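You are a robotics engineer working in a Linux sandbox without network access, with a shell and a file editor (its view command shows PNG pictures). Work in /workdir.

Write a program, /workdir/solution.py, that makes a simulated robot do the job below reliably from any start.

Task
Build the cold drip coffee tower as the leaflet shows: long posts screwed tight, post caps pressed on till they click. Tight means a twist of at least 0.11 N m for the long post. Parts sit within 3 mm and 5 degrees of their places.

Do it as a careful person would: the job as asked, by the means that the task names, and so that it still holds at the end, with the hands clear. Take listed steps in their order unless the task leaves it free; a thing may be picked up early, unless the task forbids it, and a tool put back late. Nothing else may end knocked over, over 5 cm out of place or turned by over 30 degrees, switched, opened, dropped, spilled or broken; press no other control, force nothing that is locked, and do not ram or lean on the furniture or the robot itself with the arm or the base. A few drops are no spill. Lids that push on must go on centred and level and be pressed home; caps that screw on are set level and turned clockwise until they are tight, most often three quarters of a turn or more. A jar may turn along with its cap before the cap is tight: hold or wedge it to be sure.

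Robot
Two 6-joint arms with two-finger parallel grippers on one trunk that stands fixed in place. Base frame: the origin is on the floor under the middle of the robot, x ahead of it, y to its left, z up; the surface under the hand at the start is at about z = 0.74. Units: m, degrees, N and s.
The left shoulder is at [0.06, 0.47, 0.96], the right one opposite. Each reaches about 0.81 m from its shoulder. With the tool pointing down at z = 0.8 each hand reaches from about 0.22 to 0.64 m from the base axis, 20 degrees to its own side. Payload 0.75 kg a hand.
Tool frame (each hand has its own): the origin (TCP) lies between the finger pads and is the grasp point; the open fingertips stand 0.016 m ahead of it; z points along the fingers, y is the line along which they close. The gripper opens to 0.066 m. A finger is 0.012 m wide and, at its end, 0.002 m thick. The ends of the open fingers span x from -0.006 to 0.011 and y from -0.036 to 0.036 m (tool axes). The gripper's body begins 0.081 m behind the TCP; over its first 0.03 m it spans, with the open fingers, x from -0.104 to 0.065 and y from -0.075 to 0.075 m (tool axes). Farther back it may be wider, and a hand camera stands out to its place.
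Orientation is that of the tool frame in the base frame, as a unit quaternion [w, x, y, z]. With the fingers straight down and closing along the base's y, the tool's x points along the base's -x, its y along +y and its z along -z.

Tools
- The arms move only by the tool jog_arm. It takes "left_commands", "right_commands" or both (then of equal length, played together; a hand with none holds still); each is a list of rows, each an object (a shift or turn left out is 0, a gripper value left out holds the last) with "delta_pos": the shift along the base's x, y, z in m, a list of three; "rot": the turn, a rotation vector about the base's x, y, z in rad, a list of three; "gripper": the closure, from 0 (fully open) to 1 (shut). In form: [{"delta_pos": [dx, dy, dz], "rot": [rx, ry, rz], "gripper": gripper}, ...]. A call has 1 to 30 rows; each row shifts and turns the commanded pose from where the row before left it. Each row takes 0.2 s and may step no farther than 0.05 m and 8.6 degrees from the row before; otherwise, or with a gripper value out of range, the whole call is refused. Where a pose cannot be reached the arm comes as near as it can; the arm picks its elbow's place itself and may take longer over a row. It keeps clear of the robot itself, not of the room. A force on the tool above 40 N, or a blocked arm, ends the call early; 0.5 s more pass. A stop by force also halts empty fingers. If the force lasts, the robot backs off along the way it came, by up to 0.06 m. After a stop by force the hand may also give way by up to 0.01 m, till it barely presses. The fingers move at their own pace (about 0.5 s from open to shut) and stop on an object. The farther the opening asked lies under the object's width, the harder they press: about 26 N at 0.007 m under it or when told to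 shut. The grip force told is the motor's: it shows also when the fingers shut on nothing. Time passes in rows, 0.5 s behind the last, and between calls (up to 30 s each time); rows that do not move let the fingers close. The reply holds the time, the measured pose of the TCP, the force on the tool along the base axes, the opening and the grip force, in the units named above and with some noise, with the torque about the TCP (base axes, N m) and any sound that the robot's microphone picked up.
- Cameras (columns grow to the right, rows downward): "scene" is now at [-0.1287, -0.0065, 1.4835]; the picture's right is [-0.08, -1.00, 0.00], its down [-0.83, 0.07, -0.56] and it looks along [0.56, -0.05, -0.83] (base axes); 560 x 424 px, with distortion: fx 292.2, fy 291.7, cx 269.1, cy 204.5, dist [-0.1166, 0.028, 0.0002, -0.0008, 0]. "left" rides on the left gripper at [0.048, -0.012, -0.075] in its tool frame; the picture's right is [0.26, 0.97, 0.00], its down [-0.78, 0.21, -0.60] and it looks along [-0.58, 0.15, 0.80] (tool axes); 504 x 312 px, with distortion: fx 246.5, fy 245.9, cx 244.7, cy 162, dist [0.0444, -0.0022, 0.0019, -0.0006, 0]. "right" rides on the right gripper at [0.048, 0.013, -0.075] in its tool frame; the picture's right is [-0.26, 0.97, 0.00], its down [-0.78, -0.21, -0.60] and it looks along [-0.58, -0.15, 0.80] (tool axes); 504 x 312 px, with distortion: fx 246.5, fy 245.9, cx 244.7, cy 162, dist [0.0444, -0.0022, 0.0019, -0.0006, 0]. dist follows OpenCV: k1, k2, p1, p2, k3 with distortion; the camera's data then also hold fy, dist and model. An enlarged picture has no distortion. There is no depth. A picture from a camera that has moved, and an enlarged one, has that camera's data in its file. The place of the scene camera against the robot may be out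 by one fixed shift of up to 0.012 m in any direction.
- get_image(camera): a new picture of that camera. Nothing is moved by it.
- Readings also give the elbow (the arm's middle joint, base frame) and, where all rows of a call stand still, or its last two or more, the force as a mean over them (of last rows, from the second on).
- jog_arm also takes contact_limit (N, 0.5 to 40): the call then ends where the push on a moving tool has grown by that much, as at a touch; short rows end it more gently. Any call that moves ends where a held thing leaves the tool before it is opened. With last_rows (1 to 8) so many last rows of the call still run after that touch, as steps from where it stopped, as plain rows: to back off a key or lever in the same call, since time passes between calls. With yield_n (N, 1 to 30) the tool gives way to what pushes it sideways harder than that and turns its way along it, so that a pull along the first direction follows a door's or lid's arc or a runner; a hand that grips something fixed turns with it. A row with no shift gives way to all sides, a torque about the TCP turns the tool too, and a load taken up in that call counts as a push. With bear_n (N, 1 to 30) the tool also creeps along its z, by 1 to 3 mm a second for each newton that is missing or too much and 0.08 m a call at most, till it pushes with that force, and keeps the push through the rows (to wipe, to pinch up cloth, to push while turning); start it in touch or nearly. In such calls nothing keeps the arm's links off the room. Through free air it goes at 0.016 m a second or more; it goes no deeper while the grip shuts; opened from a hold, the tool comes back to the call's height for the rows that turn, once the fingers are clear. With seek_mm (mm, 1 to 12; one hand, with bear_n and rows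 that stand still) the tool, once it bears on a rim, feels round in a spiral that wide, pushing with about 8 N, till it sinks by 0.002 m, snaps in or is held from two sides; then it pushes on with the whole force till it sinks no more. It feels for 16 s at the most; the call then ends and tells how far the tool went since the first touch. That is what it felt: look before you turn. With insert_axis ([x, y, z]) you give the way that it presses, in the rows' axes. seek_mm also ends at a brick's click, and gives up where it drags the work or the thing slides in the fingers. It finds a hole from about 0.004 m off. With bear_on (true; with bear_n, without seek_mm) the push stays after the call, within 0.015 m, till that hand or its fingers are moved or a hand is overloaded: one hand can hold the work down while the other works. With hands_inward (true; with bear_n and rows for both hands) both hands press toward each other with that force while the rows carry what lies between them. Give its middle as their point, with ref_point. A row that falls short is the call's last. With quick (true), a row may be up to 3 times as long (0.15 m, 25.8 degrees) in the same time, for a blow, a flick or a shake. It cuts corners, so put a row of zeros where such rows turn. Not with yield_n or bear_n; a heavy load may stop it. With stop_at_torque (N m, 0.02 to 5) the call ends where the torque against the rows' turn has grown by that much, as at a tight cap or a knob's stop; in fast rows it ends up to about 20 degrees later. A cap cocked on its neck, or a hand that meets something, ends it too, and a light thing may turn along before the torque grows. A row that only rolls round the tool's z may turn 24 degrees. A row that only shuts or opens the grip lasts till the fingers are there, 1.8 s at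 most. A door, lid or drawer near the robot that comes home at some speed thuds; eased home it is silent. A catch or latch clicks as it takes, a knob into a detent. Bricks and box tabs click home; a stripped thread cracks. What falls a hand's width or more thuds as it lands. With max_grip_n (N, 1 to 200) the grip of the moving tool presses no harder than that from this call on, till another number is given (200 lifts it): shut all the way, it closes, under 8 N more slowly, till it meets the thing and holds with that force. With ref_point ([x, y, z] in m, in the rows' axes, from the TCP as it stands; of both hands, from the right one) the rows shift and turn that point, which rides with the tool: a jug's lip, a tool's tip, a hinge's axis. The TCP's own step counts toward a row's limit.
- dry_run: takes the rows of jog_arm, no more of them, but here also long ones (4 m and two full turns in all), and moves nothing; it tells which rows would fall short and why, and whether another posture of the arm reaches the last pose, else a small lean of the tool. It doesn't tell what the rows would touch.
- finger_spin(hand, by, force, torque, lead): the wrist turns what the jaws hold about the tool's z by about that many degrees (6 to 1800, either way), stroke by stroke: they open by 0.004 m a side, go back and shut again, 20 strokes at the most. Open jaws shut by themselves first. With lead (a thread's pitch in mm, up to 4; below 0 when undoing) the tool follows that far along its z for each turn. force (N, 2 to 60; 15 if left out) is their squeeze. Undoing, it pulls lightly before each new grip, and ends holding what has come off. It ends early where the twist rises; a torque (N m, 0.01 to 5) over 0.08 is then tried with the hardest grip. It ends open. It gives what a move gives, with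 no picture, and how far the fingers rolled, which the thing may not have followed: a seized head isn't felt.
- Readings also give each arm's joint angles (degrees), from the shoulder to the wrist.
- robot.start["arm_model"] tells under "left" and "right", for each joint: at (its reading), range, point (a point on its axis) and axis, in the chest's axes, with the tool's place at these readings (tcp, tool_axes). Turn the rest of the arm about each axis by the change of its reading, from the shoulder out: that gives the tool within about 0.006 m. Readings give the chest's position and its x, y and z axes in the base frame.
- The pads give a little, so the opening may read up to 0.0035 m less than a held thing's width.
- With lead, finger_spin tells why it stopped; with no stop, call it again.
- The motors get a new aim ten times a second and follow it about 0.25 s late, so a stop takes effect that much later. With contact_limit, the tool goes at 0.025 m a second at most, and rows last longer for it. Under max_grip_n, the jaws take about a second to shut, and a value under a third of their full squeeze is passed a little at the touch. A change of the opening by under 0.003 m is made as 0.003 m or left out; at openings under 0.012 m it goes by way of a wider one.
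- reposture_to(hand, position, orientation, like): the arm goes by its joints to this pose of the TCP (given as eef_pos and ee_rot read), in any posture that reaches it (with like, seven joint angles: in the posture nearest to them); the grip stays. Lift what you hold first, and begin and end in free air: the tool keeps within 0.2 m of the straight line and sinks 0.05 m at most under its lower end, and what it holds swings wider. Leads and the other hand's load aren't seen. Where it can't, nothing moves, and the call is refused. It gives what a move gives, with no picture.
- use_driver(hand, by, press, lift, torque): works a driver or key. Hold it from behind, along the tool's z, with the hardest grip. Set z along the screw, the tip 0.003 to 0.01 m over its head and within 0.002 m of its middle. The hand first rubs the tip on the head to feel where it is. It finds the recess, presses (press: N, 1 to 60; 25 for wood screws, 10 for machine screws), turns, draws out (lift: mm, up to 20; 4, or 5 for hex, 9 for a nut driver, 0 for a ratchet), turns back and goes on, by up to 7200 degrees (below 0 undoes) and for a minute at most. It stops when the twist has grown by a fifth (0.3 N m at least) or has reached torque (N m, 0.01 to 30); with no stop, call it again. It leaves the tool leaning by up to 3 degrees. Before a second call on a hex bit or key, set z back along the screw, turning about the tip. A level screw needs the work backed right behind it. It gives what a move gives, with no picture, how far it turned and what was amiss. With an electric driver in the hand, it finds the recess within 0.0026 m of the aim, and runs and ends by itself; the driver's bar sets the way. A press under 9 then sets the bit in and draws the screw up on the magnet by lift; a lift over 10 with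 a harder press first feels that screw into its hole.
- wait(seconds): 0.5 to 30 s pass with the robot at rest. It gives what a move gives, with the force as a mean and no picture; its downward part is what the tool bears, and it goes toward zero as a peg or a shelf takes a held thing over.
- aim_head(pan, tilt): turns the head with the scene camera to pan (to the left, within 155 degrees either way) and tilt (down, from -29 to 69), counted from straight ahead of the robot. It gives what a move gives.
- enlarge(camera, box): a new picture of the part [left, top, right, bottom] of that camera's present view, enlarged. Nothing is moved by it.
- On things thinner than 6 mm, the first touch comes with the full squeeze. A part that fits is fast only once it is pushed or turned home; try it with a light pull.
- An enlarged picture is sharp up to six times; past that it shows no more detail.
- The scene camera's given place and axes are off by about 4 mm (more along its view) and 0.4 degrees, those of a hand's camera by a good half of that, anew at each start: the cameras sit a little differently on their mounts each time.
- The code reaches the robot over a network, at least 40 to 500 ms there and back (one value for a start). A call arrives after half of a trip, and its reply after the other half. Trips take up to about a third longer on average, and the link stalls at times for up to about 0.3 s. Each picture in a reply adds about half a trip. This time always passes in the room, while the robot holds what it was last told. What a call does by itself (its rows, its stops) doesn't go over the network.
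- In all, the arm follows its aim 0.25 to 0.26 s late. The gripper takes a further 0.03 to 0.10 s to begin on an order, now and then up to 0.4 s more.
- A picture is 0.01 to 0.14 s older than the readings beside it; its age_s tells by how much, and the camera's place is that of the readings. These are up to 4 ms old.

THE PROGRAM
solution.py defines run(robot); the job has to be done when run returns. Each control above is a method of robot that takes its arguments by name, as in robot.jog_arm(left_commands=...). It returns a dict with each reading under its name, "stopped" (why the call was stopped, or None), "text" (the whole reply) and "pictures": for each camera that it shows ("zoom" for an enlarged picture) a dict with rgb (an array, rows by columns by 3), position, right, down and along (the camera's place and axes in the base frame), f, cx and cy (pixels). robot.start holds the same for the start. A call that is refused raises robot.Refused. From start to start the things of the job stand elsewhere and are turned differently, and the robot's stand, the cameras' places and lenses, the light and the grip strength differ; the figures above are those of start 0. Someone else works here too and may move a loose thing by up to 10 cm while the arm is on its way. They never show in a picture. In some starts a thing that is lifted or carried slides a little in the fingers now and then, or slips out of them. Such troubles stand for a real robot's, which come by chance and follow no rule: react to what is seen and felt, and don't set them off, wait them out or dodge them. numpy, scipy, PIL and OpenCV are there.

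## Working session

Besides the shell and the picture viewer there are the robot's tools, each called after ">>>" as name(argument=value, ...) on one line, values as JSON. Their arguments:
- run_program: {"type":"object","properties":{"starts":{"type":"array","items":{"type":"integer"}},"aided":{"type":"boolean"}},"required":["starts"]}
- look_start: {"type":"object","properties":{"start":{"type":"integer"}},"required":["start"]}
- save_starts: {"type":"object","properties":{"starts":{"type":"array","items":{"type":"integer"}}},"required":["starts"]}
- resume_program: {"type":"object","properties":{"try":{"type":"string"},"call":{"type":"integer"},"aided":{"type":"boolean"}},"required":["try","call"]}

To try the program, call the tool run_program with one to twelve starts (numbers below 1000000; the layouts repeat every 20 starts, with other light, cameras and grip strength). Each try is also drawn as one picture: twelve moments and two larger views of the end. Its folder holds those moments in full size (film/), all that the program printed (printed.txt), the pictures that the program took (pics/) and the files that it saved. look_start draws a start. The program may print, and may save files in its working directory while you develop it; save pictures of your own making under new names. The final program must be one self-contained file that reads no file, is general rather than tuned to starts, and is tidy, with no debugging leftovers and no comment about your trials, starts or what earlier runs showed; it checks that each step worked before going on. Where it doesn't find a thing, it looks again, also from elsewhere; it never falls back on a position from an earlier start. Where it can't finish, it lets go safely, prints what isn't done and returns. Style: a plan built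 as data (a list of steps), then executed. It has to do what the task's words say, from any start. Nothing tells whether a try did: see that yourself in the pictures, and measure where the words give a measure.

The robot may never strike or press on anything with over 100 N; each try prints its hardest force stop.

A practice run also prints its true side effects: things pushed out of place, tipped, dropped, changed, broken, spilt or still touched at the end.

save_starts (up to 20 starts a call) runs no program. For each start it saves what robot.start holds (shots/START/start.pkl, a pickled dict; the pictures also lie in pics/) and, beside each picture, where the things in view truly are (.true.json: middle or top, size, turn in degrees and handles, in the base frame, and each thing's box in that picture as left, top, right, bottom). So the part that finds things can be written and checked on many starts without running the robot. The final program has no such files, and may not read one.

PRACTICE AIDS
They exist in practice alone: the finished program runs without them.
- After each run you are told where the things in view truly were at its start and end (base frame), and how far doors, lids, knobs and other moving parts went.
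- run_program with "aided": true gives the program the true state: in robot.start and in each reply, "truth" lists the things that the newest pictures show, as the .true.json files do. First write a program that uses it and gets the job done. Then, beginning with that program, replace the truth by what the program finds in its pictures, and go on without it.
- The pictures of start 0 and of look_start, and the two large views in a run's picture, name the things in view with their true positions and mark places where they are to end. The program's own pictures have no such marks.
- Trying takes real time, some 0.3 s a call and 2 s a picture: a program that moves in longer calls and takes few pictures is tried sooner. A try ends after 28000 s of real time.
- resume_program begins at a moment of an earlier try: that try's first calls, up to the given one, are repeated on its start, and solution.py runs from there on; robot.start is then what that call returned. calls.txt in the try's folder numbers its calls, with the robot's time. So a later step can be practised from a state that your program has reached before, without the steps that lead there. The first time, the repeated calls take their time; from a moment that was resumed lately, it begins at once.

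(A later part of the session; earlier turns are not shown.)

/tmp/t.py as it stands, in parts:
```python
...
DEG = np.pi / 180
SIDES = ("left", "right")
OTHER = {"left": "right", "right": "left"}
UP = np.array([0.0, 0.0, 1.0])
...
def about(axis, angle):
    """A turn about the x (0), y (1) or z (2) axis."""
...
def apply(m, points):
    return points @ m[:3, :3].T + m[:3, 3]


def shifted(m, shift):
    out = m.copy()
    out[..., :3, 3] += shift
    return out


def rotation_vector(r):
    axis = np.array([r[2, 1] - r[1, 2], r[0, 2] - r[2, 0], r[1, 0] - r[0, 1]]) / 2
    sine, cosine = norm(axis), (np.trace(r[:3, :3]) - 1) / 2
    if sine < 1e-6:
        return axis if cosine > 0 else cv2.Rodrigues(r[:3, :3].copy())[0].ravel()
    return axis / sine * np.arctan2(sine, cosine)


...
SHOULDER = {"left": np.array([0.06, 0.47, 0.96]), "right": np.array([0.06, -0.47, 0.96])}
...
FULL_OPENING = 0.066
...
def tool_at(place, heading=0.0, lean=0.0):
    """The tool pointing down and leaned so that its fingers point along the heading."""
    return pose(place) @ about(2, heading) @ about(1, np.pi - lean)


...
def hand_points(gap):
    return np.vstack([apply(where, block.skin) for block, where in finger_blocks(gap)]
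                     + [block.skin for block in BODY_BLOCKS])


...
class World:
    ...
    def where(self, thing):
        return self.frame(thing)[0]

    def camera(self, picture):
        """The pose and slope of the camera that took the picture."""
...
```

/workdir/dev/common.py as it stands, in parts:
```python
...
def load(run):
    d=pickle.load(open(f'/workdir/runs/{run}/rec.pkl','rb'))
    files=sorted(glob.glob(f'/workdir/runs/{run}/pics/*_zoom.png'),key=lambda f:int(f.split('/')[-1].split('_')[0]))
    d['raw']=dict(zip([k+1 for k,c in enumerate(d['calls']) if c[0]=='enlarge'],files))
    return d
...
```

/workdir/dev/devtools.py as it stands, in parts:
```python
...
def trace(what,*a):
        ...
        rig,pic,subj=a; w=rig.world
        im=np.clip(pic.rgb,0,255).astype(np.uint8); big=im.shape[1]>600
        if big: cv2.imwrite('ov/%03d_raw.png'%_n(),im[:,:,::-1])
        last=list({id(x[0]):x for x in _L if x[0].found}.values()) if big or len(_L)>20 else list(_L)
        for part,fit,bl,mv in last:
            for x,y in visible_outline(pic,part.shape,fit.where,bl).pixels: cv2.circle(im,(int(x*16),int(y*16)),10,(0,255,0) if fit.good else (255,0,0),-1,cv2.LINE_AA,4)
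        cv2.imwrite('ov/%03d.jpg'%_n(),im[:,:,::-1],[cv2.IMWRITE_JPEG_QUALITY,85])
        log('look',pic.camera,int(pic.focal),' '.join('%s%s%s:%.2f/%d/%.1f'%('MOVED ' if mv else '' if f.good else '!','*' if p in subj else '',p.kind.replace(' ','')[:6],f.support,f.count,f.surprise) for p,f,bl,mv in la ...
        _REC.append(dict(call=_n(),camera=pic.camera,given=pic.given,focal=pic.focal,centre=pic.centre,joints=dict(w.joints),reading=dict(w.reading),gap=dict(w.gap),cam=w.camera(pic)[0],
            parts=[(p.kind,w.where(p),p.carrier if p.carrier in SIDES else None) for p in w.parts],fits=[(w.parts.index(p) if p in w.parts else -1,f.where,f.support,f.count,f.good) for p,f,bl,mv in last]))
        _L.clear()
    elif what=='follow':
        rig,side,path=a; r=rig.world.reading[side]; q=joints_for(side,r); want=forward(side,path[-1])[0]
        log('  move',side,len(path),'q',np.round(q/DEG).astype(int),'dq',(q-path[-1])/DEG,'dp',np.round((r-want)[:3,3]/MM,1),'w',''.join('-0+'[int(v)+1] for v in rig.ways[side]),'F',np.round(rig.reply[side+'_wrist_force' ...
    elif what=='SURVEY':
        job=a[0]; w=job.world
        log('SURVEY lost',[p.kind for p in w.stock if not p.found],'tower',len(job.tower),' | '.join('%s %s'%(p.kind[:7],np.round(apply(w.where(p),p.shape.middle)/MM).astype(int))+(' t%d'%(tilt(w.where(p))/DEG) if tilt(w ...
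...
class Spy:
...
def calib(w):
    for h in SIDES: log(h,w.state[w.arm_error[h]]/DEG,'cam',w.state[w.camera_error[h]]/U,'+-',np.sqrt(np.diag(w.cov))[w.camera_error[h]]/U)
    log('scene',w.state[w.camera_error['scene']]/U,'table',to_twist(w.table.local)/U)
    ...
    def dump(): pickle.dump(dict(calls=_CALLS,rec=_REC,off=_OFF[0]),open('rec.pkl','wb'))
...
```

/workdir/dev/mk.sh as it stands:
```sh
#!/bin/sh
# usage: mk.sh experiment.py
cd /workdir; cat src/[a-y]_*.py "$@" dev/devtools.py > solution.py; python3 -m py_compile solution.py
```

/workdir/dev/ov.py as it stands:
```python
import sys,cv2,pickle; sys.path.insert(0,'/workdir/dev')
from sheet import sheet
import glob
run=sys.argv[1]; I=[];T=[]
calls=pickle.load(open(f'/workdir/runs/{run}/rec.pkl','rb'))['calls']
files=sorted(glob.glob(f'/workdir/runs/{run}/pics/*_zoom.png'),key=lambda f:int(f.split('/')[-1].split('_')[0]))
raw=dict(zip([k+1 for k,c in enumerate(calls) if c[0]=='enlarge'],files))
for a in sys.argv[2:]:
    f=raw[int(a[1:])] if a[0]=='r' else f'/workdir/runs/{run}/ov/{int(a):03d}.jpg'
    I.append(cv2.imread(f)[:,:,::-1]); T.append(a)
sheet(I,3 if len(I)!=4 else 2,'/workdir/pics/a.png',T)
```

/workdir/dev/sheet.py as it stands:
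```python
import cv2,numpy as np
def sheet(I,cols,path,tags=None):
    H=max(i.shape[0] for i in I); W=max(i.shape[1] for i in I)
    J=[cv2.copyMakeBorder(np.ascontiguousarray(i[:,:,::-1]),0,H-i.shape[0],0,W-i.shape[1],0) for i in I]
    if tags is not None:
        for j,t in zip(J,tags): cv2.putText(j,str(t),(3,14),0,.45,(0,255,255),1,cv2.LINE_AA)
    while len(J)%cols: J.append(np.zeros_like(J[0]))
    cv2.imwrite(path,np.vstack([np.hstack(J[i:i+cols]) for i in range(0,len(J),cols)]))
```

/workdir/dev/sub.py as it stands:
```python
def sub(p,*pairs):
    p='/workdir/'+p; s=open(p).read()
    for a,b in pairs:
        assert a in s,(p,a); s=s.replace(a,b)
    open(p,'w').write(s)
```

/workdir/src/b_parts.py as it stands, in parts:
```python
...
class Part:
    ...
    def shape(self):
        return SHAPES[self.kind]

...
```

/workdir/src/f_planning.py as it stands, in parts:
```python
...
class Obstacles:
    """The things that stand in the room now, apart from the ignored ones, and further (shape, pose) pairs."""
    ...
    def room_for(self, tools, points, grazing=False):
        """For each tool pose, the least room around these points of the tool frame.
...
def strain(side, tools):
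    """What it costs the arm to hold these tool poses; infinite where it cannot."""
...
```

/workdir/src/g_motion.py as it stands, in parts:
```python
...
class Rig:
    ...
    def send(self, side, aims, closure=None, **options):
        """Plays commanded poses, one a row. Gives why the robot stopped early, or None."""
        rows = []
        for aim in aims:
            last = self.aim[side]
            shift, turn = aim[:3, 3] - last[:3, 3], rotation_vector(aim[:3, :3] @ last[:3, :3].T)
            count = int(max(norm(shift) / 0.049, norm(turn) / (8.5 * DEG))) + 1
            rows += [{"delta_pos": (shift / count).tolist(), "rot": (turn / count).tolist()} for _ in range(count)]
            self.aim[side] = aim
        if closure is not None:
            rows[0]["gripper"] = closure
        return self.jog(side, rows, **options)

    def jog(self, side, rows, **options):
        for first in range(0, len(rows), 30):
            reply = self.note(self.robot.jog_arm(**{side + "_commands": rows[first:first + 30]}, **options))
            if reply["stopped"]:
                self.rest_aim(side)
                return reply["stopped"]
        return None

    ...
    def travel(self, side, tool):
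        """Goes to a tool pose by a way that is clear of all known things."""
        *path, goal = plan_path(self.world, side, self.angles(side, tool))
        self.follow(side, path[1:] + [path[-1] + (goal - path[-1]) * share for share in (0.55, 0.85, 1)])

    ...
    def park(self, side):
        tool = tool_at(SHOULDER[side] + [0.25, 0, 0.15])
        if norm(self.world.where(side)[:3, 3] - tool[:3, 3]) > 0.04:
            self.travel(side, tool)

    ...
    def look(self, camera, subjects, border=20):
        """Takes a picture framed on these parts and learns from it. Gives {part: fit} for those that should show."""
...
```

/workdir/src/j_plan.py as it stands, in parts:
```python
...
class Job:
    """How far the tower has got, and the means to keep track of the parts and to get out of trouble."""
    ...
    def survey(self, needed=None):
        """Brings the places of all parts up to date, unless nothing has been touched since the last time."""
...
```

```bash
cd /workdir; cat dev/x1.py dev/cal.py dev/cal2.py dev/cal3.py | cut -c1-220; ls runs | head -30 | tr '\n' ' '
```

```text
DOG=900
def looking_at(rig,side,point,lean,roll,distance,swing=0):
    heading=np.arctan2(*(point-SHOULDER[side])[1::-1])+swing
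    tool=tool_at(np.zeros(3),heading,lean)@about(2,roll)
    sight=apply(tool@rig.mount[side],np.array([0,-0.38,0.92])*distance)
    return shifted(tool,point-sight)
def calibrate(rig,side):
    w=rig.world; obstacles=Obstacles(w); base=w.of_kind('base')[0]
    for lean,roll in ((10,0),(30,0),(15,70),(30,160),(15,-70),(-10,0)):
        for part in [base]+sorted(w.parts,key=lambda p:norm(w.where(p)[:3,3]-w.where(base)[:3,3])):
            if part.kind in('mat','leaflet','cap'): continue
            tool=looking_at(rig,side,apply(w.where(part),part.shape.middle),lean*DEG,roll*DEG,.27)
            if strain(side,tool)<6 and obstacles.room_for(tool[None],hand_points(.066))[0]>.025:
                rig.travel(side,tool); rig.look(side,[part],border=45); break
    calib(w)
def pick(rig,side,part,lean):
    w=rig.world; shape=part.shape
    cost,tool=best_stance(Obstacles(w,[part]),side,shape,w.where(part),lean,.04); log('pick',part.kind,side,lean/DEG,cost)
    G=inverse(w.where(part))@tool
    rig.travel(side,tool@pose(-UP*stand_off(shape))); rig.set_fingers(side,opening_for(shape))
    rig.look(side,[part],40)
    rig.slide(side,w.where(part)@G@pose(-UP*stand_off(shape)*.7))
    rig.slide(side,w.where(part)@G@pose(-UP*.005)); rig.look(side,[part],40)
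    rig.home_in(side,w.where(part)@G,sideways=.7*MM)
    gap=rig.set_fingers(side,0); log('gap',gap,rig.reply[side+'_grasp_force'])
    w.hand_over(part,side); w.loosen(part,spread(1,1))
    rig.look(side,[part],40); log('in hand',to_twist(inverse(G)@inverse(part.local))/U)
    rig.slide(side,shifted(w.where(side),UP*.03)); w.loosen(part,spread(1,1))
    rig.look(side,[part],40);rig.look('scene',[part]); log('in hand',to_twist(inverse(G)@inverse(part.local))/U,truth_of(rig,part))
def run(robot):
    rig=Rig(robot); w=rig.world
    for side in SIDES: rig.park(side)
    seed_from_truth(rig)
    base=w.of_kind('base')[0]
    for p in [base]+w.of_kind('long post')[:1]+w.of_kind('shelf')+w.of_kind('short post')[:1]+w.of_kind('carafe'): rig.look('scene',[p])
    side='left'; calibrate(rig,side)
    part=min(w.of_kind('long post'),key=lambda p:norm(w.where(p)[:3,3]-SHOULDER[side]))
    pick(rig,side,part,0)
    seat=min([pose([x*MM,0,.02]) for x in (70,-70)],key=lambda m:norm((w.where(base)@m)[:3,3]-SHOULDER[side]))
    cost,tool=best_stance(Obstacles(w,[part]),side,part.shape,w.where(base)@seat,0,.025)
    seat=inverse(w.where(base))@tool@inverse(grasp_pose(part.shape,0))
    tool_for=lambda z: w.where(base)@seat@pose(UP*z)@inverse(part.local)
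    off=lambda: to_twist(inverse(w.where(base)@seat)@w.where(part))/U
    rig.travel(side,tool_for(.035)); rig.look(side,[base,part]); rig.look('scene',[base,part]); log('off',off(),truth_of(rig,part),truth_of(rig,base))
    rig.slide(side,tool_for(.022),4*MM);rig.look(side,[base,part]); rig.look('scene',[base,part]); log('off',off())
    rig.slide(side,tool_for(.017),2*MM); rig.home_in(side,tool_for(.017),part.local[:3,3]); log('off',off())
    for z in (.013,.010,.007,.004,0,-.004):
        rig.slide(side,tool_for(z),2*MM,free=False); log('z',z,'off',off())
    w.loosen(part,spread(1,1)); w.loosen(base,spread((0,0,1),(1,1,0)))
    rig.look(side,[base,part]); rig.look('scene',[base,part]); log('off',off(),truth_of(rig,part),truth_of(rig,base))
    rig.send(side,[shifted(w.reading[side],-UP*.004)])
    for k in range(5):
        r=rig.note(robot.finger_spin(hand=side,by=360,force=20,torque=.16,lead=1.5)); log('hand',to_twist(inverse(tool_for(0))@w.where(side))/U,w.gap[side])
        if k==0: w.hand_over(part,base)
        w.loosen(part,spread(1,2)); w.loosen(base,spread((0,0,3),(3,3,0)))
        rig.look(side,[base,part]); rig.look('scene',[base,part]); log('off',off(),truth_of(rig,part),truth_of(rig,base))
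        tool_for=lambda z: w.where(base)@seat@pose(UP*z)@grasp_pose(part.shape,0)
import sys; sys.path.insert(0,'dev')
from vis0 import *; from sheet import sheet
SS=shapes(DIM)
def fmask(v,h):
    m=np.zeros(v.rgb.shape[:2],np.uint8)
    polys=[[(0,74),(162,73),(163,107),(35,313),(0,313)],[(328,116),(314,148),(352,313),(504,313),(504,183)]]
    for p in polys:
        p=np.array(p)
        if h=='right': p=np.c_[490-p[:,0]+0*p[:,1],p[:,1]]; p[:,0]=np.where(p[:,0]>480,504,np.where(p[:,0]<0,0,p[:,0]))
        cv2.fillPoly(m,[p.astype(np.int32)],1)
    return m>0
def fit(v,items,C,Ws):
    for W in Ws:
        obs=[]
        for S,M in items:
            u,n,ok=model_px(v,S,inv(C)@M); off,w=search(v,u,n,W); w=w*ok/(1+(off/(W*.35))**2); obs.append((u+n*off[:,None],n,np.sqrt(w)))
        f=lambda x: C@T(expm(x[:3]/100),x[3:]/1000)
        def res(x): return np.concatenate([((model_px(v,S,inv(f(x))@M)[0]-o)*n).sum(1)*w for (S,M),(o,n,w) in zip(items,obs)]+[x/[5,5,5,20,20,20]])
        x=np.zeros(6); r=res(x); J=np.array([(res(x+e*1e-3)-r)/1e-3 for e in np.eye(6)]).T; C=f(-np.linalg.lstsq(J,r,rcond=None)[0])
    return C,np.sqrt((r**2).sum()/sum((w**2).sum() for _,_,w in obs)),J.T@J
out={}
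for st in (0,1):
    d=pickle.load(open(f'runs/004_start{st}/data.pkl','rb')); TR=d['start']['truth']; ims=[]; out[st]=[]
    base=[(SS[t['name']],true_pose(t)) for t in TR if 'base' in t['name']]
    for i,p in enumerate(d['pics']):
        v=View(p); h=p['cam']; v.mask=fmask(v,h); C=v.T.copy()
        u,n,ok=model_px(v,base[0][0],inv(C)@base[0][1]); s=shift(v,u[ok],n[ok],40); c=np.r_[(u[ok].mean(0)-v.c)/v.f,1]; c2=c+np.r_[s/v.f,0]
        C=C@inv(T(expm(np.cross(c,c2)/c.dot(c)),[0,0,0]))
        C,e,H=fit(v,base,C,(8,8,6,5,4,3,2,2,1.5))
        E=inv(v.T)@C; tcp=pose(p['r'],h); tt=C@inv(v.T)@tcp
        print(st,i,h,'rms %.2f'%e,'q',np.round(deg(joints(p['r'],h))),'rot(base)',np.round(deg(logm(C[:3,:3]@v.T[:3,:3].T)),2),'tcp',np.round((tt-tcp)[:3,3]*1000,1))
        out[st].append(dict(h=h,C=C,Cr=v.T,r=p['r'],H=H,e=e)); ims.append(draw(v,[(S,inv(C)@M) for S,M in base],1))
    if st==1: sheet(ims[::3][:12],3,'pics/a.png')
pickle.dump(out,open('dev/cal.pkl','wb'))
import sys; sys.path.insert(0,'dev')
from kin import *
from scipy.optimize import least_squares
out=pickle.load(open('dev/cal.pkl','rb'))
def grav(h,q):
    M,J=fk(h,q,True); W=M[:3,3]-M[:3,2]*L3; E=SH[h]+Rz(q[0])@Ry(q[1]+OFF)[:,2]*L1
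    ax=J[3:].T; g=np.array([0,0,-9.81]); pts=[SH[h],SH[h],E,W,W,W]; t=np.zeros(6)
    for m,c,n in((.8,(SH[h]+E)/2,2),(.8,(E+W)/2,3),(.9,W+M[:3,2]*.08-M[:3,0]*.01,6)):
        for i in range(n): t[i]+=ax[i]@np.cross(c-pts[i],m*g)
    return t
for model in ('off','off+sag','off+sag+tool','off+sag+gain','off+sag+tool+gain'):
  print('==',model)
  for st in out:
    O=out[st]
    for o in O:
        o['q']=ik(o['h'],pose(o['r'],o['h'])); o['g']=grav(o['h'],o['q']); o['m']=inv(fk(o['h'],o['q']))@o['Cr']; o['L']=np.linalg.cholesky(o['H']).T
    def err(x):
        B=T(Rz(x[0]/100),[0,0,0]); B[:3,3]=x[1:4]/1000+np.array([.44,0,0])-B[:3,:3]@[.44,0,0]; E=[]
        for o in O:
            y=x[4:28] if o['h']=='left' else x[28:52]
            dq=y[:6]/100
            if 'sag' in model: dq=dq+y[12:18]/100*o['g']
            if 'gain' in model: dq=dq+y[18:24]/100*(o['q']-rad([0,30,70,0,80,0]))
            C=fk(o['h'],o['q']+dq)@o['m']@T(expm(y[6:9]/100),y[9:12]/1000)
            D=inv(B@o['C'])@C; E.append(np.r_[logm(D[:3,:3])*100,D[:3,3]*1000])
        return np.array(E)
    k=1 if 'tool' not in model else 10
    sig=np.r_[.5,.3,.3,.3,np.tile(np.r_[[3]*6,[.3*k]*3,[1.5*k]*3,[2]*6,[1]*6],2)]
    def res(x): return np.r_[(err(x)/[.15,.15,.15,.5,.5,.5]).ravel(),x/sig]
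    s=least_squares(res,np.zeros(52),loss='soft_l1'); E=err(s.x)
    print(st,'base',s.x[:4].round(2))
    for h,y,e in(('L',s.x[4:28],E[:22]),('R',s.x[28:],E[22:])):
        print('  ',h,'off',deg(y[:6]/100).round(2),'mount',deg(y[6:9]/100).round(2),y[9:12].round(1),'sag',y[12:18].round(2),'gain',y[18:].round(2),'\n       rms rot',deg(np.sqrt((e[:,:3]**2).mean(0))/100).round(2),'pos'
    if model=='off+sag+tool':
        for o,e in zip(O,E):
            T_=o['C'][:3,:3]@e[3:]; print('      ',o['h'],deg(o['C'][:3,:3]@e[:3]/100).round(2),T_.round(1),o['r'][o['h']+'_wrist_force'])
import sys; sys.path.insert(0,'dev')
src=open('dev/cal.py').read(); exec(src[:src.index('out={}')])
np.set_printoptions(precision=2)
d=pickle.load(open(f'runs/{sys.argv[1]}/data.pkl','rb')); TR=d['start']['truth']
items=[(SS[t['name']],true_pose(t)) for t in TR if 'base' in t['name']]
D=np.eye(4)
for i,p in enumerate(d['pics']):
    v=View(p); h=p['cam']; C=v.T@D
    if i==0:
        u,n,ok=model_px(v,items[0][0],inv(C)@items[0][1]); s=shift(v,u[ok],n[ok],60); c=np.r_[(u[ok].mean(0)-v.c)/v.f,1]; c2=c+np.r_[s/v.f,0]
        C=C@inv(T(expm(np.cross(c,c2)/c.dot(c)),[0,0,0]))
    C,e,H=fit(v,items,C,(8,8,6,5,4,3,2,2,1.5)); D=inv(v.T)@C
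    X=inv(C)@items[0][1]; Y=v.T@X
    print(i,'rms %.2f'%e,deg(logm(C[:3,:3]@v.T[:3,:3].T)),(Y-items[0][1])[:3,3]*1000)
cv2.imwrite('pics/a.png',draw(v,[(S,inv(C)@M) for S,M in items])[:,:,::-1])
001_start0 003_start0 004_start0 004_start1 004_start3 004_start6 005_start0 006_start0 006_start3 006_start6 007_start3 007_start6 008_start6 009_start0 009_start2 010_start0 010_start2 011_start0 011_start1 011_start3 011_start4 011_start5 011_start7 012_start0 012_start6 012_start7 012_start8 013_start0 013_start1 013_start2 
```

```bash
cd /workdir; python3 dev/ov.py 015_start6 162 163 165 166 177 178; cp pics/a.png pics/b.png; python3 dev/ov.py 015_start1 47 55 58 59 61 81
```

```text
(no output)
```

View /workdir/pics/b.png

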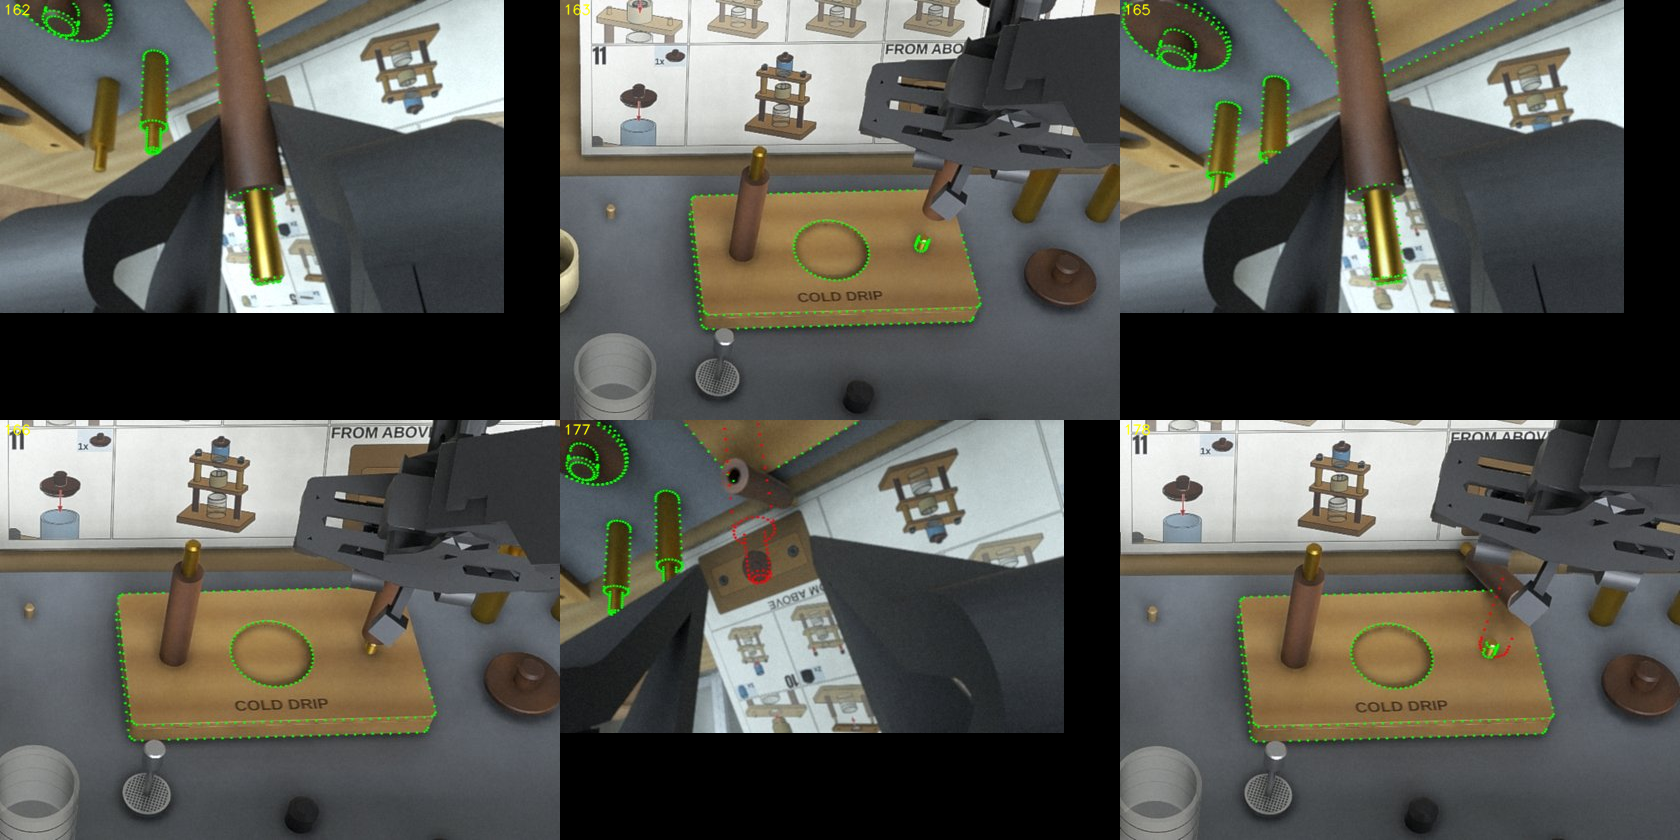

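View /workdir/pics/a.png

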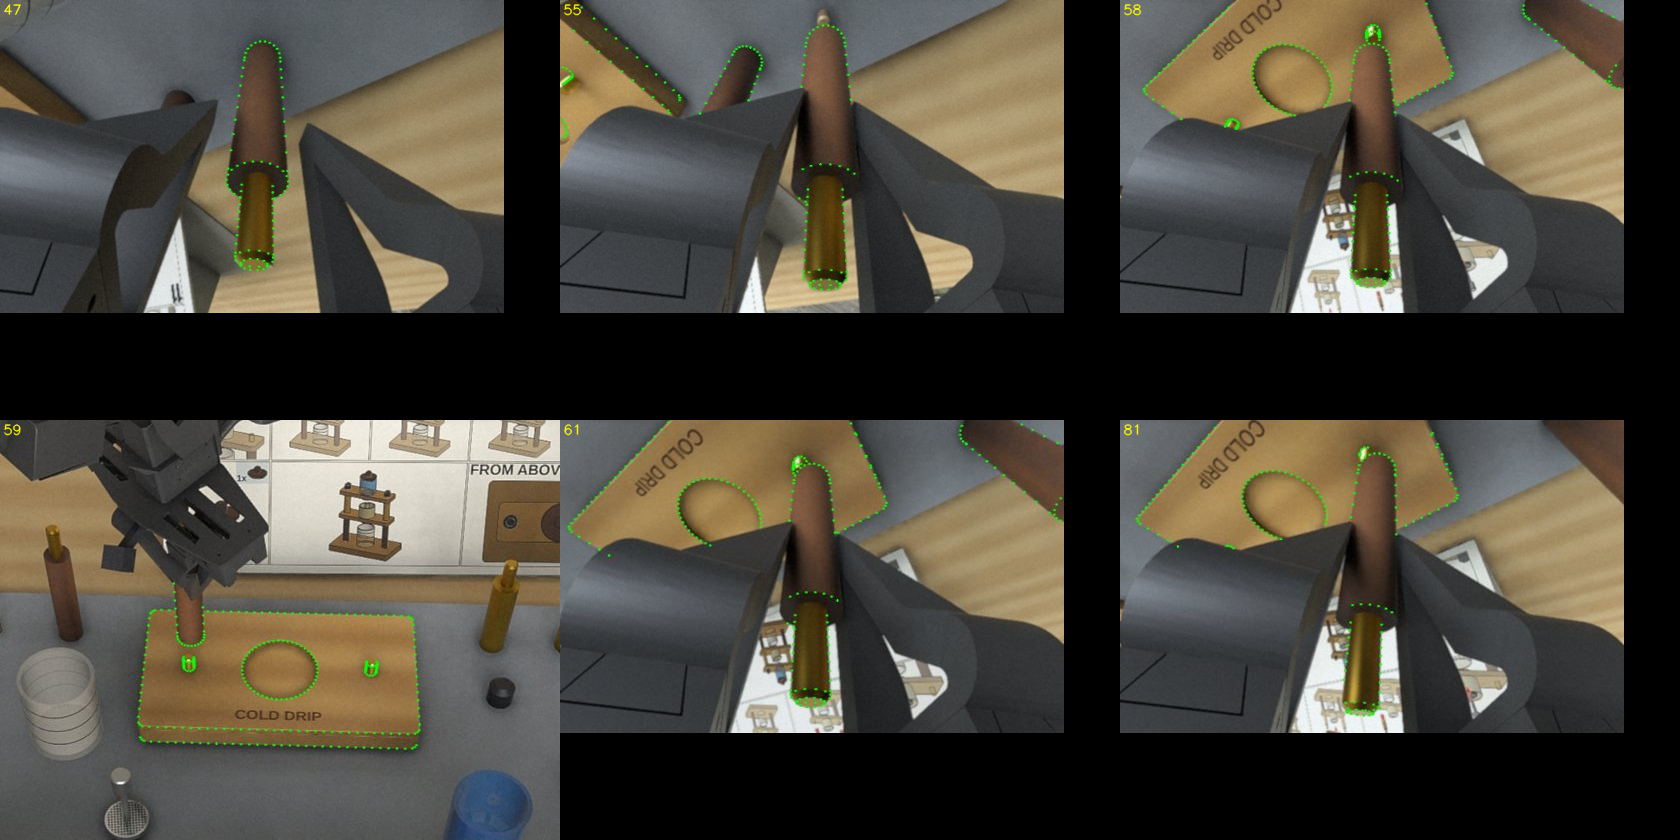

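```bash
cd /workdir; sed -n 56,125p runs/015_start1/log.txt | cut -c1-200 | grep -v " look "; python3 - <<'E'
import pickle
for run,ks in (('015_start1',range(61,90)),('015_start6',range(164,175))):
  d=pickle.load(open(f'/workdir/runs/{run}/rec.pkl','rb'))
  for k in ks:
    n,a,r=d['calls'][k-1]
    T=r.get('truth') or []
    if n=='jog_arm': print(k,[(t['centre'],t['tilt']) for t in T if t['name']=='long post' and t['centre'][2]>.82],[(t['centre'],t['yaw']) for t in T if 'base' in t['name']])
E
```

```text
[63 125]   move left 2 q [-47  46  58   2  67   1] dq [-0.02  0.09 -0.28 -0.01  0.29  0.45] dp [-0.1 -0.3  0.5] w ++--++ F [-7  7  1] 
[64 126]   move left 2 q [-47  46  59   2  66   0] dq [ 0.05  0.01  0.59 -0.12 -0.43 -0.  ] dp [-0.8  1.1 -3.2] w +++--- F [-8  9  0] 
[65 128]   move left 1 q [-47  46  58   3  67   1] dq [ 0.1   0.19 -0.17  0.14  0.38  0.09] dp [ 0.5  1.7 -1.2] w ++-++- F [-10  10  -2] 
[66 129]   move left 1 q [-47  46  58   2  66   1] dq [ 0.09  0.1  -0.08 -0.22 -0.26  0.08] dp [ 0.9 -0.6 -0.4] w --+--- F [ 18 -19  -4] 
[67 130]   move left 1 q [-47  46  58   3  67   0] dq [ 0.03  0.18 -0.33  0.12  0.91 -0.06] dp [-0.7  2.  -0.5] w --+++- F [ 3 -3 -5] 
[67 130] aligned [ 0.6   0.5   0.08 -1.56  2.58 10.43]
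[68 132]   move left 6 q [-47  46  59   2  65   0] dq [-0.07 -0.62 -0.22 -0.05  0.03 -0.1 ] dp [ 0.9 -2.2  7.5] w -++--- F [-7  7  6] 
[68 132] stage 1 [-0.59 -0.56  0.04  1.76 -2.82  8.07]
[69 138]   move left 25 q [-47  46  59   2  63   0] dq [-0.11 -0.72  0.21 -0.11 -1.32 -0.  ] dp [ 2.3 -4.7  7. ] w -++-++ F [ 10 -10   6] 
[69 138] wiggled [-1.3  -1.31 -0.09  4.4  -6.03  7.68]
[70 140]   move left 4 q [-47  46  58   3  66   0] dq [-0.18 -0.11  0.15  0.06 -0.81 -0.11] dp [ 0.3 -2.8  0.7] w +--+++ F [ 2 -2 -8] 
[73 143]   move left 3 q [-46  42  66   1  57   1] dq [-0.04  0.06 -0.19 -0.01  0.19 -0.2 ] dp [-0.2 -0.5  0.4] w +-+--+ F [ 16 -16  -4] 
[74 144]   move left 2 q [-46  42  67   1  56   1] dq [-0.   -0.27  0.54 -0.08 -0.36 -0.15] dp [-0.9  0.6 -0. ] w +++--+ F [ 4 -5  3] 
[75 146]   move left 1 q [-46  42  66   1  57   2] dq [ 0.05 -0.16 -0.48  0.06  0.62  0.37] dp [0.9 0.1 3.9] w ++-+++ F [-7  6  2] 
[76 147]   move left 1 q [-46  42  67   1  55   1] dq [ 0.08 -0.19  0.68  0.11 -0.76 -0.01] dp [ 0.4  1.2 -1.3] w +++--- F [ 2 -4  4] 
[77 148]   move left 1 q [-46  42  66   1  56   1] dq [-0.03 -0.01 -0.19  0.05  0.15 -0.23] dp [ 0.2 -0.4  1.1] w -+--+- F [-12  13   0] 
[77 148] aligned [-0.05 -0.02  0.17  0.28 -0.5  12.05]
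[78 150]   move left 6 q [-46  42  67   1  55   1] dq [-0.07 -0.51 -0.39  0.04 -0.03 -0.1 ] dp [ 1.8 -2.7  7.5] w -++--+ F [ 4 -5 10] 
[78 150] stage 1 [-0.61 -0.71  0.01  2.84 -3.25  8.12]
[79 156]   move left 25 q [-46  42  67   1  54   2] dq [ 0.09 -0.5  -0.31 -0.37 -0.26  0.14] dp [ 2.3 -2.7  7.1] w -++-++ F [0 1 7] 
[79 156] wiggled [-0.95 -0.61  0.08  3.28 -3.59  7.77]
[80 158]   move left 4 q [-47  42  66   1  57   2] dq [-0.07  0.64 -0.29  0.12  0.14  0.34] dp [-0.4 -0.1 -4.9] w ---++- F [ 0 -1 -9] 
[83 160]   move left 1 q [-46  41  67   0  56   2] dq [ 0.04  0.15 -0.55 -0.42  0.57 -0.03] dp [-0.2 -1.   1.2] w +-+--+ F [ 16 -17  -4] 
[84 162]   move left 3 q [-46  41  69   1  54   2] dq [ 0.02 -0.21  0.91  0.33 -0.89 -0.16] dp [-0.1  1.7 -2.4] w ++++-+ F [ 6 -5  2] 
[85 163]   move left 1 q [-46  41  68   0  55   2] dq [ 0.02 -0.22 -0.23 -0.29  0.3   0.14] dp [-0.1 -0.9  3.3] w ++--++ F [-10  11  -2] 
[86 164]   move left 1 q [-46  41  68   0  55   2] dq [ 0.02 -0.2   0.12  0.02 -0.09 -0.01] dp [0.2 0.1 1.4] w ++++-- F [ 3 -4  2] 
[86 164] aligned [-0.1  -0.14  0.02  0.38 -0.   12.41]
[87 166]   move left 6 q [-46  41  69   0  53   2] dq [ 0.   -0.84  0.12  0.1  -0.18 -0.06] dp [ 1.4 -1.   8. ] w ++++-- F [-10   9   8] 
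[87 166] stage 1 [-0.53 -0.74  0.02  2.36 -1.52  8.59]
[88 172]   move left 25 q [-46  42  68   0  53   2] dq [ 0.04 -0.22 -0.91 -0.11 -0.23 -0.13] dp [ 4.2 -4.2  7.8] w -+--+- F [ 3 -2  4] 
[88 172] wiggled [-0.99 -0.95  0.21  5.69 -4.95  8.46]
[89 174]   move left 4 q [-46  41  68   0  55   2] dq [ 0.06  0.25 -0.14  0.   -0.28 -0.04] dp [ 1.3 -0.4 -1.4] w ---+++ F [ 7 -6 -6] 
[89 174] SETBACK put on: first long post the long post does not go into its place
[91 176] STEP put on: first long post cpu 22
[92 181]   move left 11 q [-64  60  32   3  72  -7] dq [-0.15  0.58 -1.32 -0.05  1.13  0.45] dp [-1.7 -0.7  0.6] w -+-+-- F [-11  21   1] 
[95 184]   move left 6 q [-64  60  39   3  65  -8] dq [-0.09 -0.42  1.19  0.09 -0.79 -0.27] dp [-1.2  0.8 -1.8] w +++--- F [0 1 3] 
[96 186]   move left 5 q [-64  61  37   3  65  -8] dq [ 0.08  0.35 -1.34 -0.01  0.63 -0.24] dp [ 2.  -1.9  3.7] w ++---+ F [-12  23   3] 
[100 193]   move left 9 q [-64  50  45   3  69  -8] dq [ 0.08  0.47  0.43  0.21 -0.42  0.03] dp [ 1.1  1.3 -7.3] w --+0+- F [ 12 -25  -2] 
[102 199]   move left 23 q [ -1 -20  99   1 101  -4] dq [-0.5   0.15 -1.97 -0.15  1.08 -0.45] dp [ 1.7 -2.7  9.5] w +-+-++ F [8 0 4] 
[110 199] SURVEY lost [] tower 1 base [458 -26 763] | long po [515 142 804] | long po [ 353 -113  806] | carafe [416 137 779] | shelf [ 400 -353  755] | filter  [519 323 771] | stem fi [333  86 778] |
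[110 199] SEATED? first long post [ 99.95 -49.69 -25.39] 0.6 long post true [0.511, 0.147, 0.806] tilt 0 yaw -92.0 est-true [ 3.8 -4.6 -1.8] tilt 0.6
[110 199] SEATED? first long post [-161.6   101.99  -24.13] 0.4 long post true [0.35, -0.109, 0.806] tilt 0 yaw -98.0 est-true [ 2.6 -3.9 -0.5] tilt 0.4
[110 199] LEG long post left  cost 0.1 grasp lean 10 from [515. 142. 746.] [-36.  44.  70.   1.  56.  -6.] to [461.  44. 771.] [-47.  47.  58.  -0.  64.   1.]
[111 209]   move left 15 q [-36  35  71   2  65 -11] dq [ 0.04 -0.09  0.79  0.   -0.11 -0.37] dp [-2.5  2.3 -3.5] w -+-+-- F [-12   9   0] 
[113 211]   move left 1 q [-36  35  71   2  64 -10] dq [-0.02 -0.25  0.52  0.02 -0.51 -0.03] dp [-0.5  0.2 -0.3] w -+-+-+ F [-11   9   1] 
[114 214]   move left 7 q [-36  42  71   2  57 -10] dq [-0.1  -0.23  0.16  0.11  0.11  0.15] dp [-0.9 -0.1  1.3] w ++-+-+ F [-10   7   3] 
[116 216]   move left 5 q [-36  43  71   2  56 -10] dq [-0.04 -0.07  0.16 -0.03 -0.19 -0.  ] dp [-0.4 -0.3 -0.1] w ++---- F [-10   7   3] 
[119 220]   move left 5 q [-36  43  70   2  58 -11] dq [ 0.07  0.53  0.01 -0.16 -0.22 -0.18] dp [-0.3  0.5 -5.1] w +---+- F [ 2 -2 -8] 
[120 222]   move left 3 q [-36  41  68   3  61 -10] dq [ 0.1   0.16 -0.37  0.14  0.31  0.05] dp [1.3 0.8 0.3] w ---+++ F [ 0 -1 -8] 
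[122 222] picked [-1.27 -0.87  0.29  0.37 -1.16 -3.36] 0.0187 long post true [0.514, 0.149, 0.843] tilt 1 yaw -92.0 est-true [ 2.9 -5.9  0.4] tilt 1.1
[123 225]   move left 7 q [-47  44  59   1  66  -3] dq [-0.12 -0.05 -0.41 -0.28  0.26  0.23] dp [-0.8 -2.2  2.6] w -++--+ F [0 0 4] 
[126 228]   move left 4 q [-47  51  48   2  75  -3] dq [ 0.21 -0.08  0.23  0.15 -0.19  0.16] dp [ 1.8  2.  -0.4] w -+-++- F [-15  16  -1] 
63 [([0.462, 0.051, 0.847], 1)] [([0.456, -0.021, 0.765], -92.0)]
64 [([0.461, 0.052, 0.841], 1)] [([0.456, -0.021, 0.765], -92.0)]
65 [([0.463, 0.053, 0.842], 1)] [([0.456, -0.021, 0.765], -92.0)]
66 [([0.463, 0.051, 0.843], 0)] [([0.456, -0.021, 0.765], -92.0)]
67 [([0.461, 0.053, 0.843], 1)] [([0.456, -0.021, 0.765], -92.0)]
68 [([0.463, 0.049, 0.841], 1)] [([0.456, -0.021, 0.765], -92.0)]
69 [([0.465, 0.046, 0.841], 3)] [([0.456, -0.021, 0.765], -92.0)]
70 [([0.463, 0.049, 0.851], 4)] [([0.456, -0.021, 0.765], -92.0)]
73 [([0.463, 0.05, 0.847], 2)] [([0.456, -0.021, 0.765], -92.0)]
74 [([0.463, 0.051, 0.844], 2)] [([0.456, -0.021, 0.765], -92.0)]
75 [([0.464, 0.051, 0.847], 2)] [([0.456, -0.021, 0.765], -92.0)]
76 [([0.464, 0.052, 0.842], 2)] [([0.456, -0.021, 0.765], -92.0)]
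77 [([0.463, 0.05, 0.844], 2)] [([0.456, -0.021, 0.765], -92.0)]
78 [([0.465, 0.048, 0.841], 1)] [([0.456, -0.021, 0.765], -92.0)]
79 [([0.466, 0.048, 0.84], 2)] [([0.456, -0.021, 0.765], -92.0)]
80 [([0.463, 0.051, 0.845], 2)] [([0.456, -0.021, 0.765], -92.0)]
83 [([0.462, 0.05, 0.848], 1)] [([0.456, -0.021, 0.765], -92.0)]
84 [([0.462, 0.053, 0.841], 1)] [([0.456, -0.021, 0.765], -92.0)]
85 [([0.462, 0.051, 0.846], 0)] [([0.456, -0.021, 0.765], -92.0)]
86 [([0.462, 0.051, 0.844], 0)] [([0.456, -0.021, 0.765], -92.0)]
87 [([0.464, 0.05, 0.841], 2)] [([0.456, -0.021, 0.765], -92.0)]
88 [([0.467, 0.047, 0.841], 0)] [([0.456, -0.021, 0.765], -92.0)]
89 [([0.464, 0.051, 0.848], 1)] [([0.455, -0.021, 0.765], -92.0)]
164 [([0.415, -0.116, 0.829], 0), ([0.419, -0.254, 0.849], 1)] [([0.418, -0.185, 0.765], -88.0)]
167 [([0.415, -0.116, 0.829], 0), ([0.427, -0.255, 0.849], 1)] [([0.418, -0.185, 0.765], -88.0)]
168 [([0.415, -0.116, 0.829], 0), ([0.426, -0.255, 0.847], 1)] [([0.418, -0.185, 0.765], -88.0)]
169 [([0.415, -0.116, 0.829], 0), ([0.428, -0.256, 0.84], 2)] [([0.418, -0.185, 0.765], -88.0)]
170 [([0.415, -0.116, 0.829], 0), ([0.429, -0.257, 0.84], 4)] [([0.418, -0.185, 0.765], -88.0)]
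171 [([0.415, -0.116, 0.829], 0), ([0.432, -0.256, 0.84], 6)] [([0.418, -0.185, 0.765], -88.0)]
172 [([0.415, -0.116, 0.829], 0), ([0.433, -0.258, 0.839], 9)] [([0.418, -0.185, 0.765], -88.0)]
173 [([0.415, -0.116, 0.829], 0), ([0.433, -0.258, 0.839], 9)] [([0.418, -0.185, 0.765], -88.0)]
174 [([0.415, -0.116, 0.829], 0), ([0.434, -0.258, 0.84], 9)] [([0.418, -0.185, 0.765], -88.0)]
```

```bash
cd /workdir; cp -r src src_bak_015; python3 - <<'E'
import sys; sys.path.insert(0,'dev')
from sub import sub
sub('dev/devtools.py',("cam=w.camera(pic)[0],","cam=w.camera(pic)[0],ways={h:rig.ways[h].copy() for h in SIDES},"))
E
cat > dev/x5.py <<'E'
def probe(rig,side,out):
    def free(tool):
        a=rig.aim[side]
        r=rig.robot._r.dry_run(**{side+'_commands':[{'delta_pos':(tool-a)[:3,3].tolist(),'rot':rotation_vector(tool[:3,:3]@a[:3,:3].T).tolist()}]})
        return r
    s=1 if side=='left' else -1
    for y in (0.0,0.15,0.3,0.47):
        for z,head,lean,roll in ((.78,0,0,0),(.78,0,0,90),(.78,0,0,160),(.86,0,0,0),(.95,0,0,0),(.78,0,-30,0),(.8,0,40,0),(.8,0,75,0),(.85,0,75,0),(.9,0,75,0)):
            res=[]
            start=tool_at([.42,s*y,z],head*DEG,lean*DEG)@about(2,roll*DEG)
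            a=rig.aim[side]
            rows=[{'delta_pos':(shifted(start,UP*.1)-a)[:3,3].tolist(),'rot':rotation_vector(start[:3,:3]@a[:3,:3].T).tolist()},{'delta_pos':[0,0,-.1]}]+[{'delta_pos':[-.01,0,0]}]*28
            try: r=rig.robot._r.dry_run(**{side+'_commands':rows}); out.append((side,start,r['text']))
            except Exception as e: out.append((side,start,repr(e)))
def run(robot):
    job=Job(robot); job.survey(); rig,w=job.rig,job.world
    rng=np.random.default_rng(1); out=[]
    for side in SIDES: rig.park(side)
    for side in SIDES: probe(rig,side,out)
    pickle.dump(out,open('probe.pkl','wb'))
    for side in SIDES:
        rig.park(OTHER[side]); n=0
        for trial in range(6000):
            point=apply(w.where(job.base),job.base.shape.middle)+rng.normal(0,.025,3)*[1,1,0]
            heading=np.arctan2(*(point-SHOULDER[side])[1::-1])+rng.uniform(-100,100)*DEG*(trial%2)
            tool=tool_at(np.zeros(3),heading,rng.uniform(-15,50)*DEG)@about(2,rng.uniform(-180,180)*DEG)
            tool=shifted(tool,point-apply(tool@rig.mount[side],np.array([0,-0.38,0.92])*rng.uniform(.19,.3)))
            if strain(side,tool)>5 or Obstacles(w).room_for(tool[None],hand_points(FULL_OPENING))[0]<.025: continue
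            try: rig.travel(side,tool)
            except Setback: continue
            rig.look(side,[job.base],border=200); n+=1
            if n==80: break
        calib(w)
    job.fresh=False; job.survey()
E
sh dev/mk.sh dev/x5.py
```

```text
(no output)
```

>>> run_program(starts=[1,6,0], aided=true)

```text
start 1: the program ran to its end; ended at 1068 s after 486 calls; force stops 0; side effects: none; picture: runs/016_start1/film.png
truly, at the start (base frame, m): drip tower base middle [0.456, -0.021, 0.765], turned -92.0 degrees; small carafe middle [0.412, 0.141, 0.781], turned -25.0 degrees; short post middle [0.499, -0.193, 0.794], turned -92.0 degrees; tower shelf middle [0.371, 0.318, 0.754], turned 165.0 degrees; short post middle [0.497, -0.253, 0.794], turned -92.0 degrees; tower shelf middle [0.399, -0.348, 0.754], turned -2.0 degrees; filter cup middle [0.514, 0.327, 0.776], turned -34.0 degrees; stem filter middle [0.33, 0.09, 0.779], turned 6.0 degrees; water cup middle [0.302, -0.158, 0.784], turned -38.0 degrees; wooden lid middle [0.362, -0.263, 0.762], turned -92.0 degrees; long post middle [0.511, 0.147, 0.806], turned -92.0 degrees; post cap middle [0.278, -0.089, 0.757], turned 44.0 degrees; long post middle [0.514, 0.207, 0.806], turned -92.0 degrees; post cap middle [0.443, -0.192, 0.757], turned -156.0 degrees; grey drying mat middle [0.411, -0.02, 0.749], turned -92.0 degrees; coffee tower leaflet middle [0.675, -0.137, 0.873], turned -91.0 degrees
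truly, at the end (base frame, m): drip tower base middle [0.456, -0.021, 0.765], turned -92.0 degrees; small carafe middle [0.412, 0.141, 0.781], turned -25.0 degrees; short post middle [0.499, -0.193, 0.794], turned -92.0 degrees; tower shelf middle [0.371, 0.318, 0.754], turned 165.0 degrees; short post middle [0.497, -0.253, 0.794], turned -92.0 degrees; tower shelf middle [0.399, -0.348, 0.754], turned -2.0 degrees; filter cup middle [0.514, 0.327, 0.776], turned -34.0 degrees; stem filter middle [0.33, 0.09, 0.779], turned 6.0 degrees; water cup middle [0.302, -0.158, 0.784], turned -38.0 degrees; wooden lid middle [0.362, -0.263, 0.762], turned -92.0 degrees; long post middle [0.511, 0.147, 0.806], turned -92.0 degrees; post cap middle [0.278, -0.089, 0.757], turned 44.0 degrees; long post middle [0.514, 0.207, 0.806], turned -92.0 degrees; post cap middle [0.443, -0.192, 0.757], turned -156.0 degrees

start 6: the program ran to its end; ended at 926 s after 475 calls; force stops 0; side effects: none; picture: runs/016_start6/film.png
truly, at the start (base frame, m): drip tower base middle [0.421, -0.185, 0.765], turned -89.0 degrees; small carafe middle [0.283, -0.015, 0.781], turned -53.0 degrees; short post middle [0.472, -0.354, 0.794], turned -89.0 degrees; tower shelf middle [0.395, 0.181, 0.754], turned -14.0 degrees; short post middle [0.473, -0.414, 0.794], turned -89.0 degrees; tower shelf middle [0.443, -0.523, 0.754], turned -25.0 degrees; filter cup middle [0.387, 0.037, 0.776], turned 61.0 degrees; stem filter middle [0.312, -0.092, 0.779], turned 71.0 degrees; water cup middle [0.265, -0.414, 0.784], turned 133.0 degrees; wooden lid middle [0.402, -0.364, 0.762], turned -152.0 degrees; long post middle [0.469, -0.014, 0.806], turned -89.0 degrees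; post cap middle [0.264, -0.278, 0.757], turned -135.0 degrees; long post middle [0.468, 0.046, 0.806], turned -89.0 degrees; post cap middle [0.295, -0.193, 0.757], turned -69.0 degrees; grey drying mat middle [0.376, -0.185, 0.749], turned -89.0 degrees; coffee tower leaflet middle [0.638, -0.198, 0.873], turned -89.0 degrees
truly, at the end (base frame, m): drip tower base middle [0.421, -0.185, 0.765], turned -89.0 degrees; small carafe middle [0.283, -0.015, 0.781], turned -53.0 degrees; short post middle [0.472, -0.354, 0.794], turned -89.0 degrees; tower shelf middle [0.395, 0.181, 0.754], turned -14.0 degrees; short post middle [0.473, -0.414, 0.794], turned -89.0 degrees; tower shelf middle [0.443, -0.523, 0.754], turned -25.0 degrees; filter cup middle [0.387, 0.037, 0.776], turned 61.0 degrees; stem filter middle [0.312, -0.092, 0.779], turned 71.0 degrees; water cup middle [0.265, -0.414, 0.784], turned 133.0 degrees; wooden lid middle [0.402, -0.364, 0.762], turned -152.0 degrees; long post middle [0.469, -0.014, 0.806], turned -89.0 degrees; post cap middle [0.264, -0.278, 0.757], turned -135.0 degrees; long post middle [0.468, 0.046, 0.806], turned -89.0 degrees; post cap middle [0.295, -0.193, 0.757], turned -69.0 degrees

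start 0: the program ran to its end; ended at 1167 s after 483 calls; force stops 0; side effects: none; picture: runs/016_start0/film.png
truly, at the start (base frame, m): drip tower base middle [0.418, -0.008, 0.765], turned -91.0 degrees; small carafe middle [0.274, 0.172, 0.781], turned -13.0 degrees; short post middle [0.465, -0.179, 0.794], turned -91.0 degrees; tower shelf middle [0.406, 0.37, 0.753], turned 125.0 degrees; short post middle [0.464, -0.239, 0.794], turned -91.0 degrees; tower shelf middle [0.332, -0.369, 0.754], turned -39.0 degrees; filter cup middle [0.372, 0.233, 0.776], turned -91.0 degrees; stem filter middle [0.255, 0.281, 0.779], turned 75.0 degrees; water cup middle [0.39, -0.161, 0.784], turned -20.0 degrees; wooden lid middle [0.329, -0.251, 0.762], turned -91.0 degrees; long post middle [0.471, 0.161, 0.806], turned -91.0 degrees; post cap middle [0.506, -0.016, 0.757], turned 38.0 degrees; long post middle [0.472, 0.221, 0.806], turned -91.0 degrees; post cap middle [0.289, 0.1, 0.757], turned -165.0 degrees; grey drying mat middle [0.373, -0.007, 0.749], turned -91.0 degrees; coffee tower leaflet middle [0.634, 0.022, 0.873], turned -90.0 degrees
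truly, at the end (base frame, m): drip tower base middle [0.418, -0.008, 0.765], turned -91.0 degrees; small carafe middle [0.274, 0.172, 0.781], turned -13.0 degrees; short post middle [0.465, -0.179, 0.794], turned -91.0 degrees; tower shelf middle [0.406, 0.37, 0.753], turned 125.0 degrees; short post middle [0.464, -0.239, 0.794], turned -91.0 degrees; tower shelf middle [0.332, -0.369, 0.754], turned -39.0 degrees; filter cup middle [0.372, 0.233, 0.776], turned -91.0 degrees; stem filter middle [0.255, 0.281, 0.779], turned 75.0 degrees; water cup middle [0.39, -0.161, 0.784], turned -20.0 degrees; wooden lid middle [0.329, -0.251, 0.762], turned -91.0 degrees; long post middle [0.471, 0.161, 0.806], turned -91.0 degrees; post cap middle [0.506, -0.016, 0.757], turned 38.0 degrees; long post middle [0.472, 0.221, 0.806], turned -91.0 degrees; post cap middle [0.289, 0.1, 0.757], turned -165.0 degrees
```

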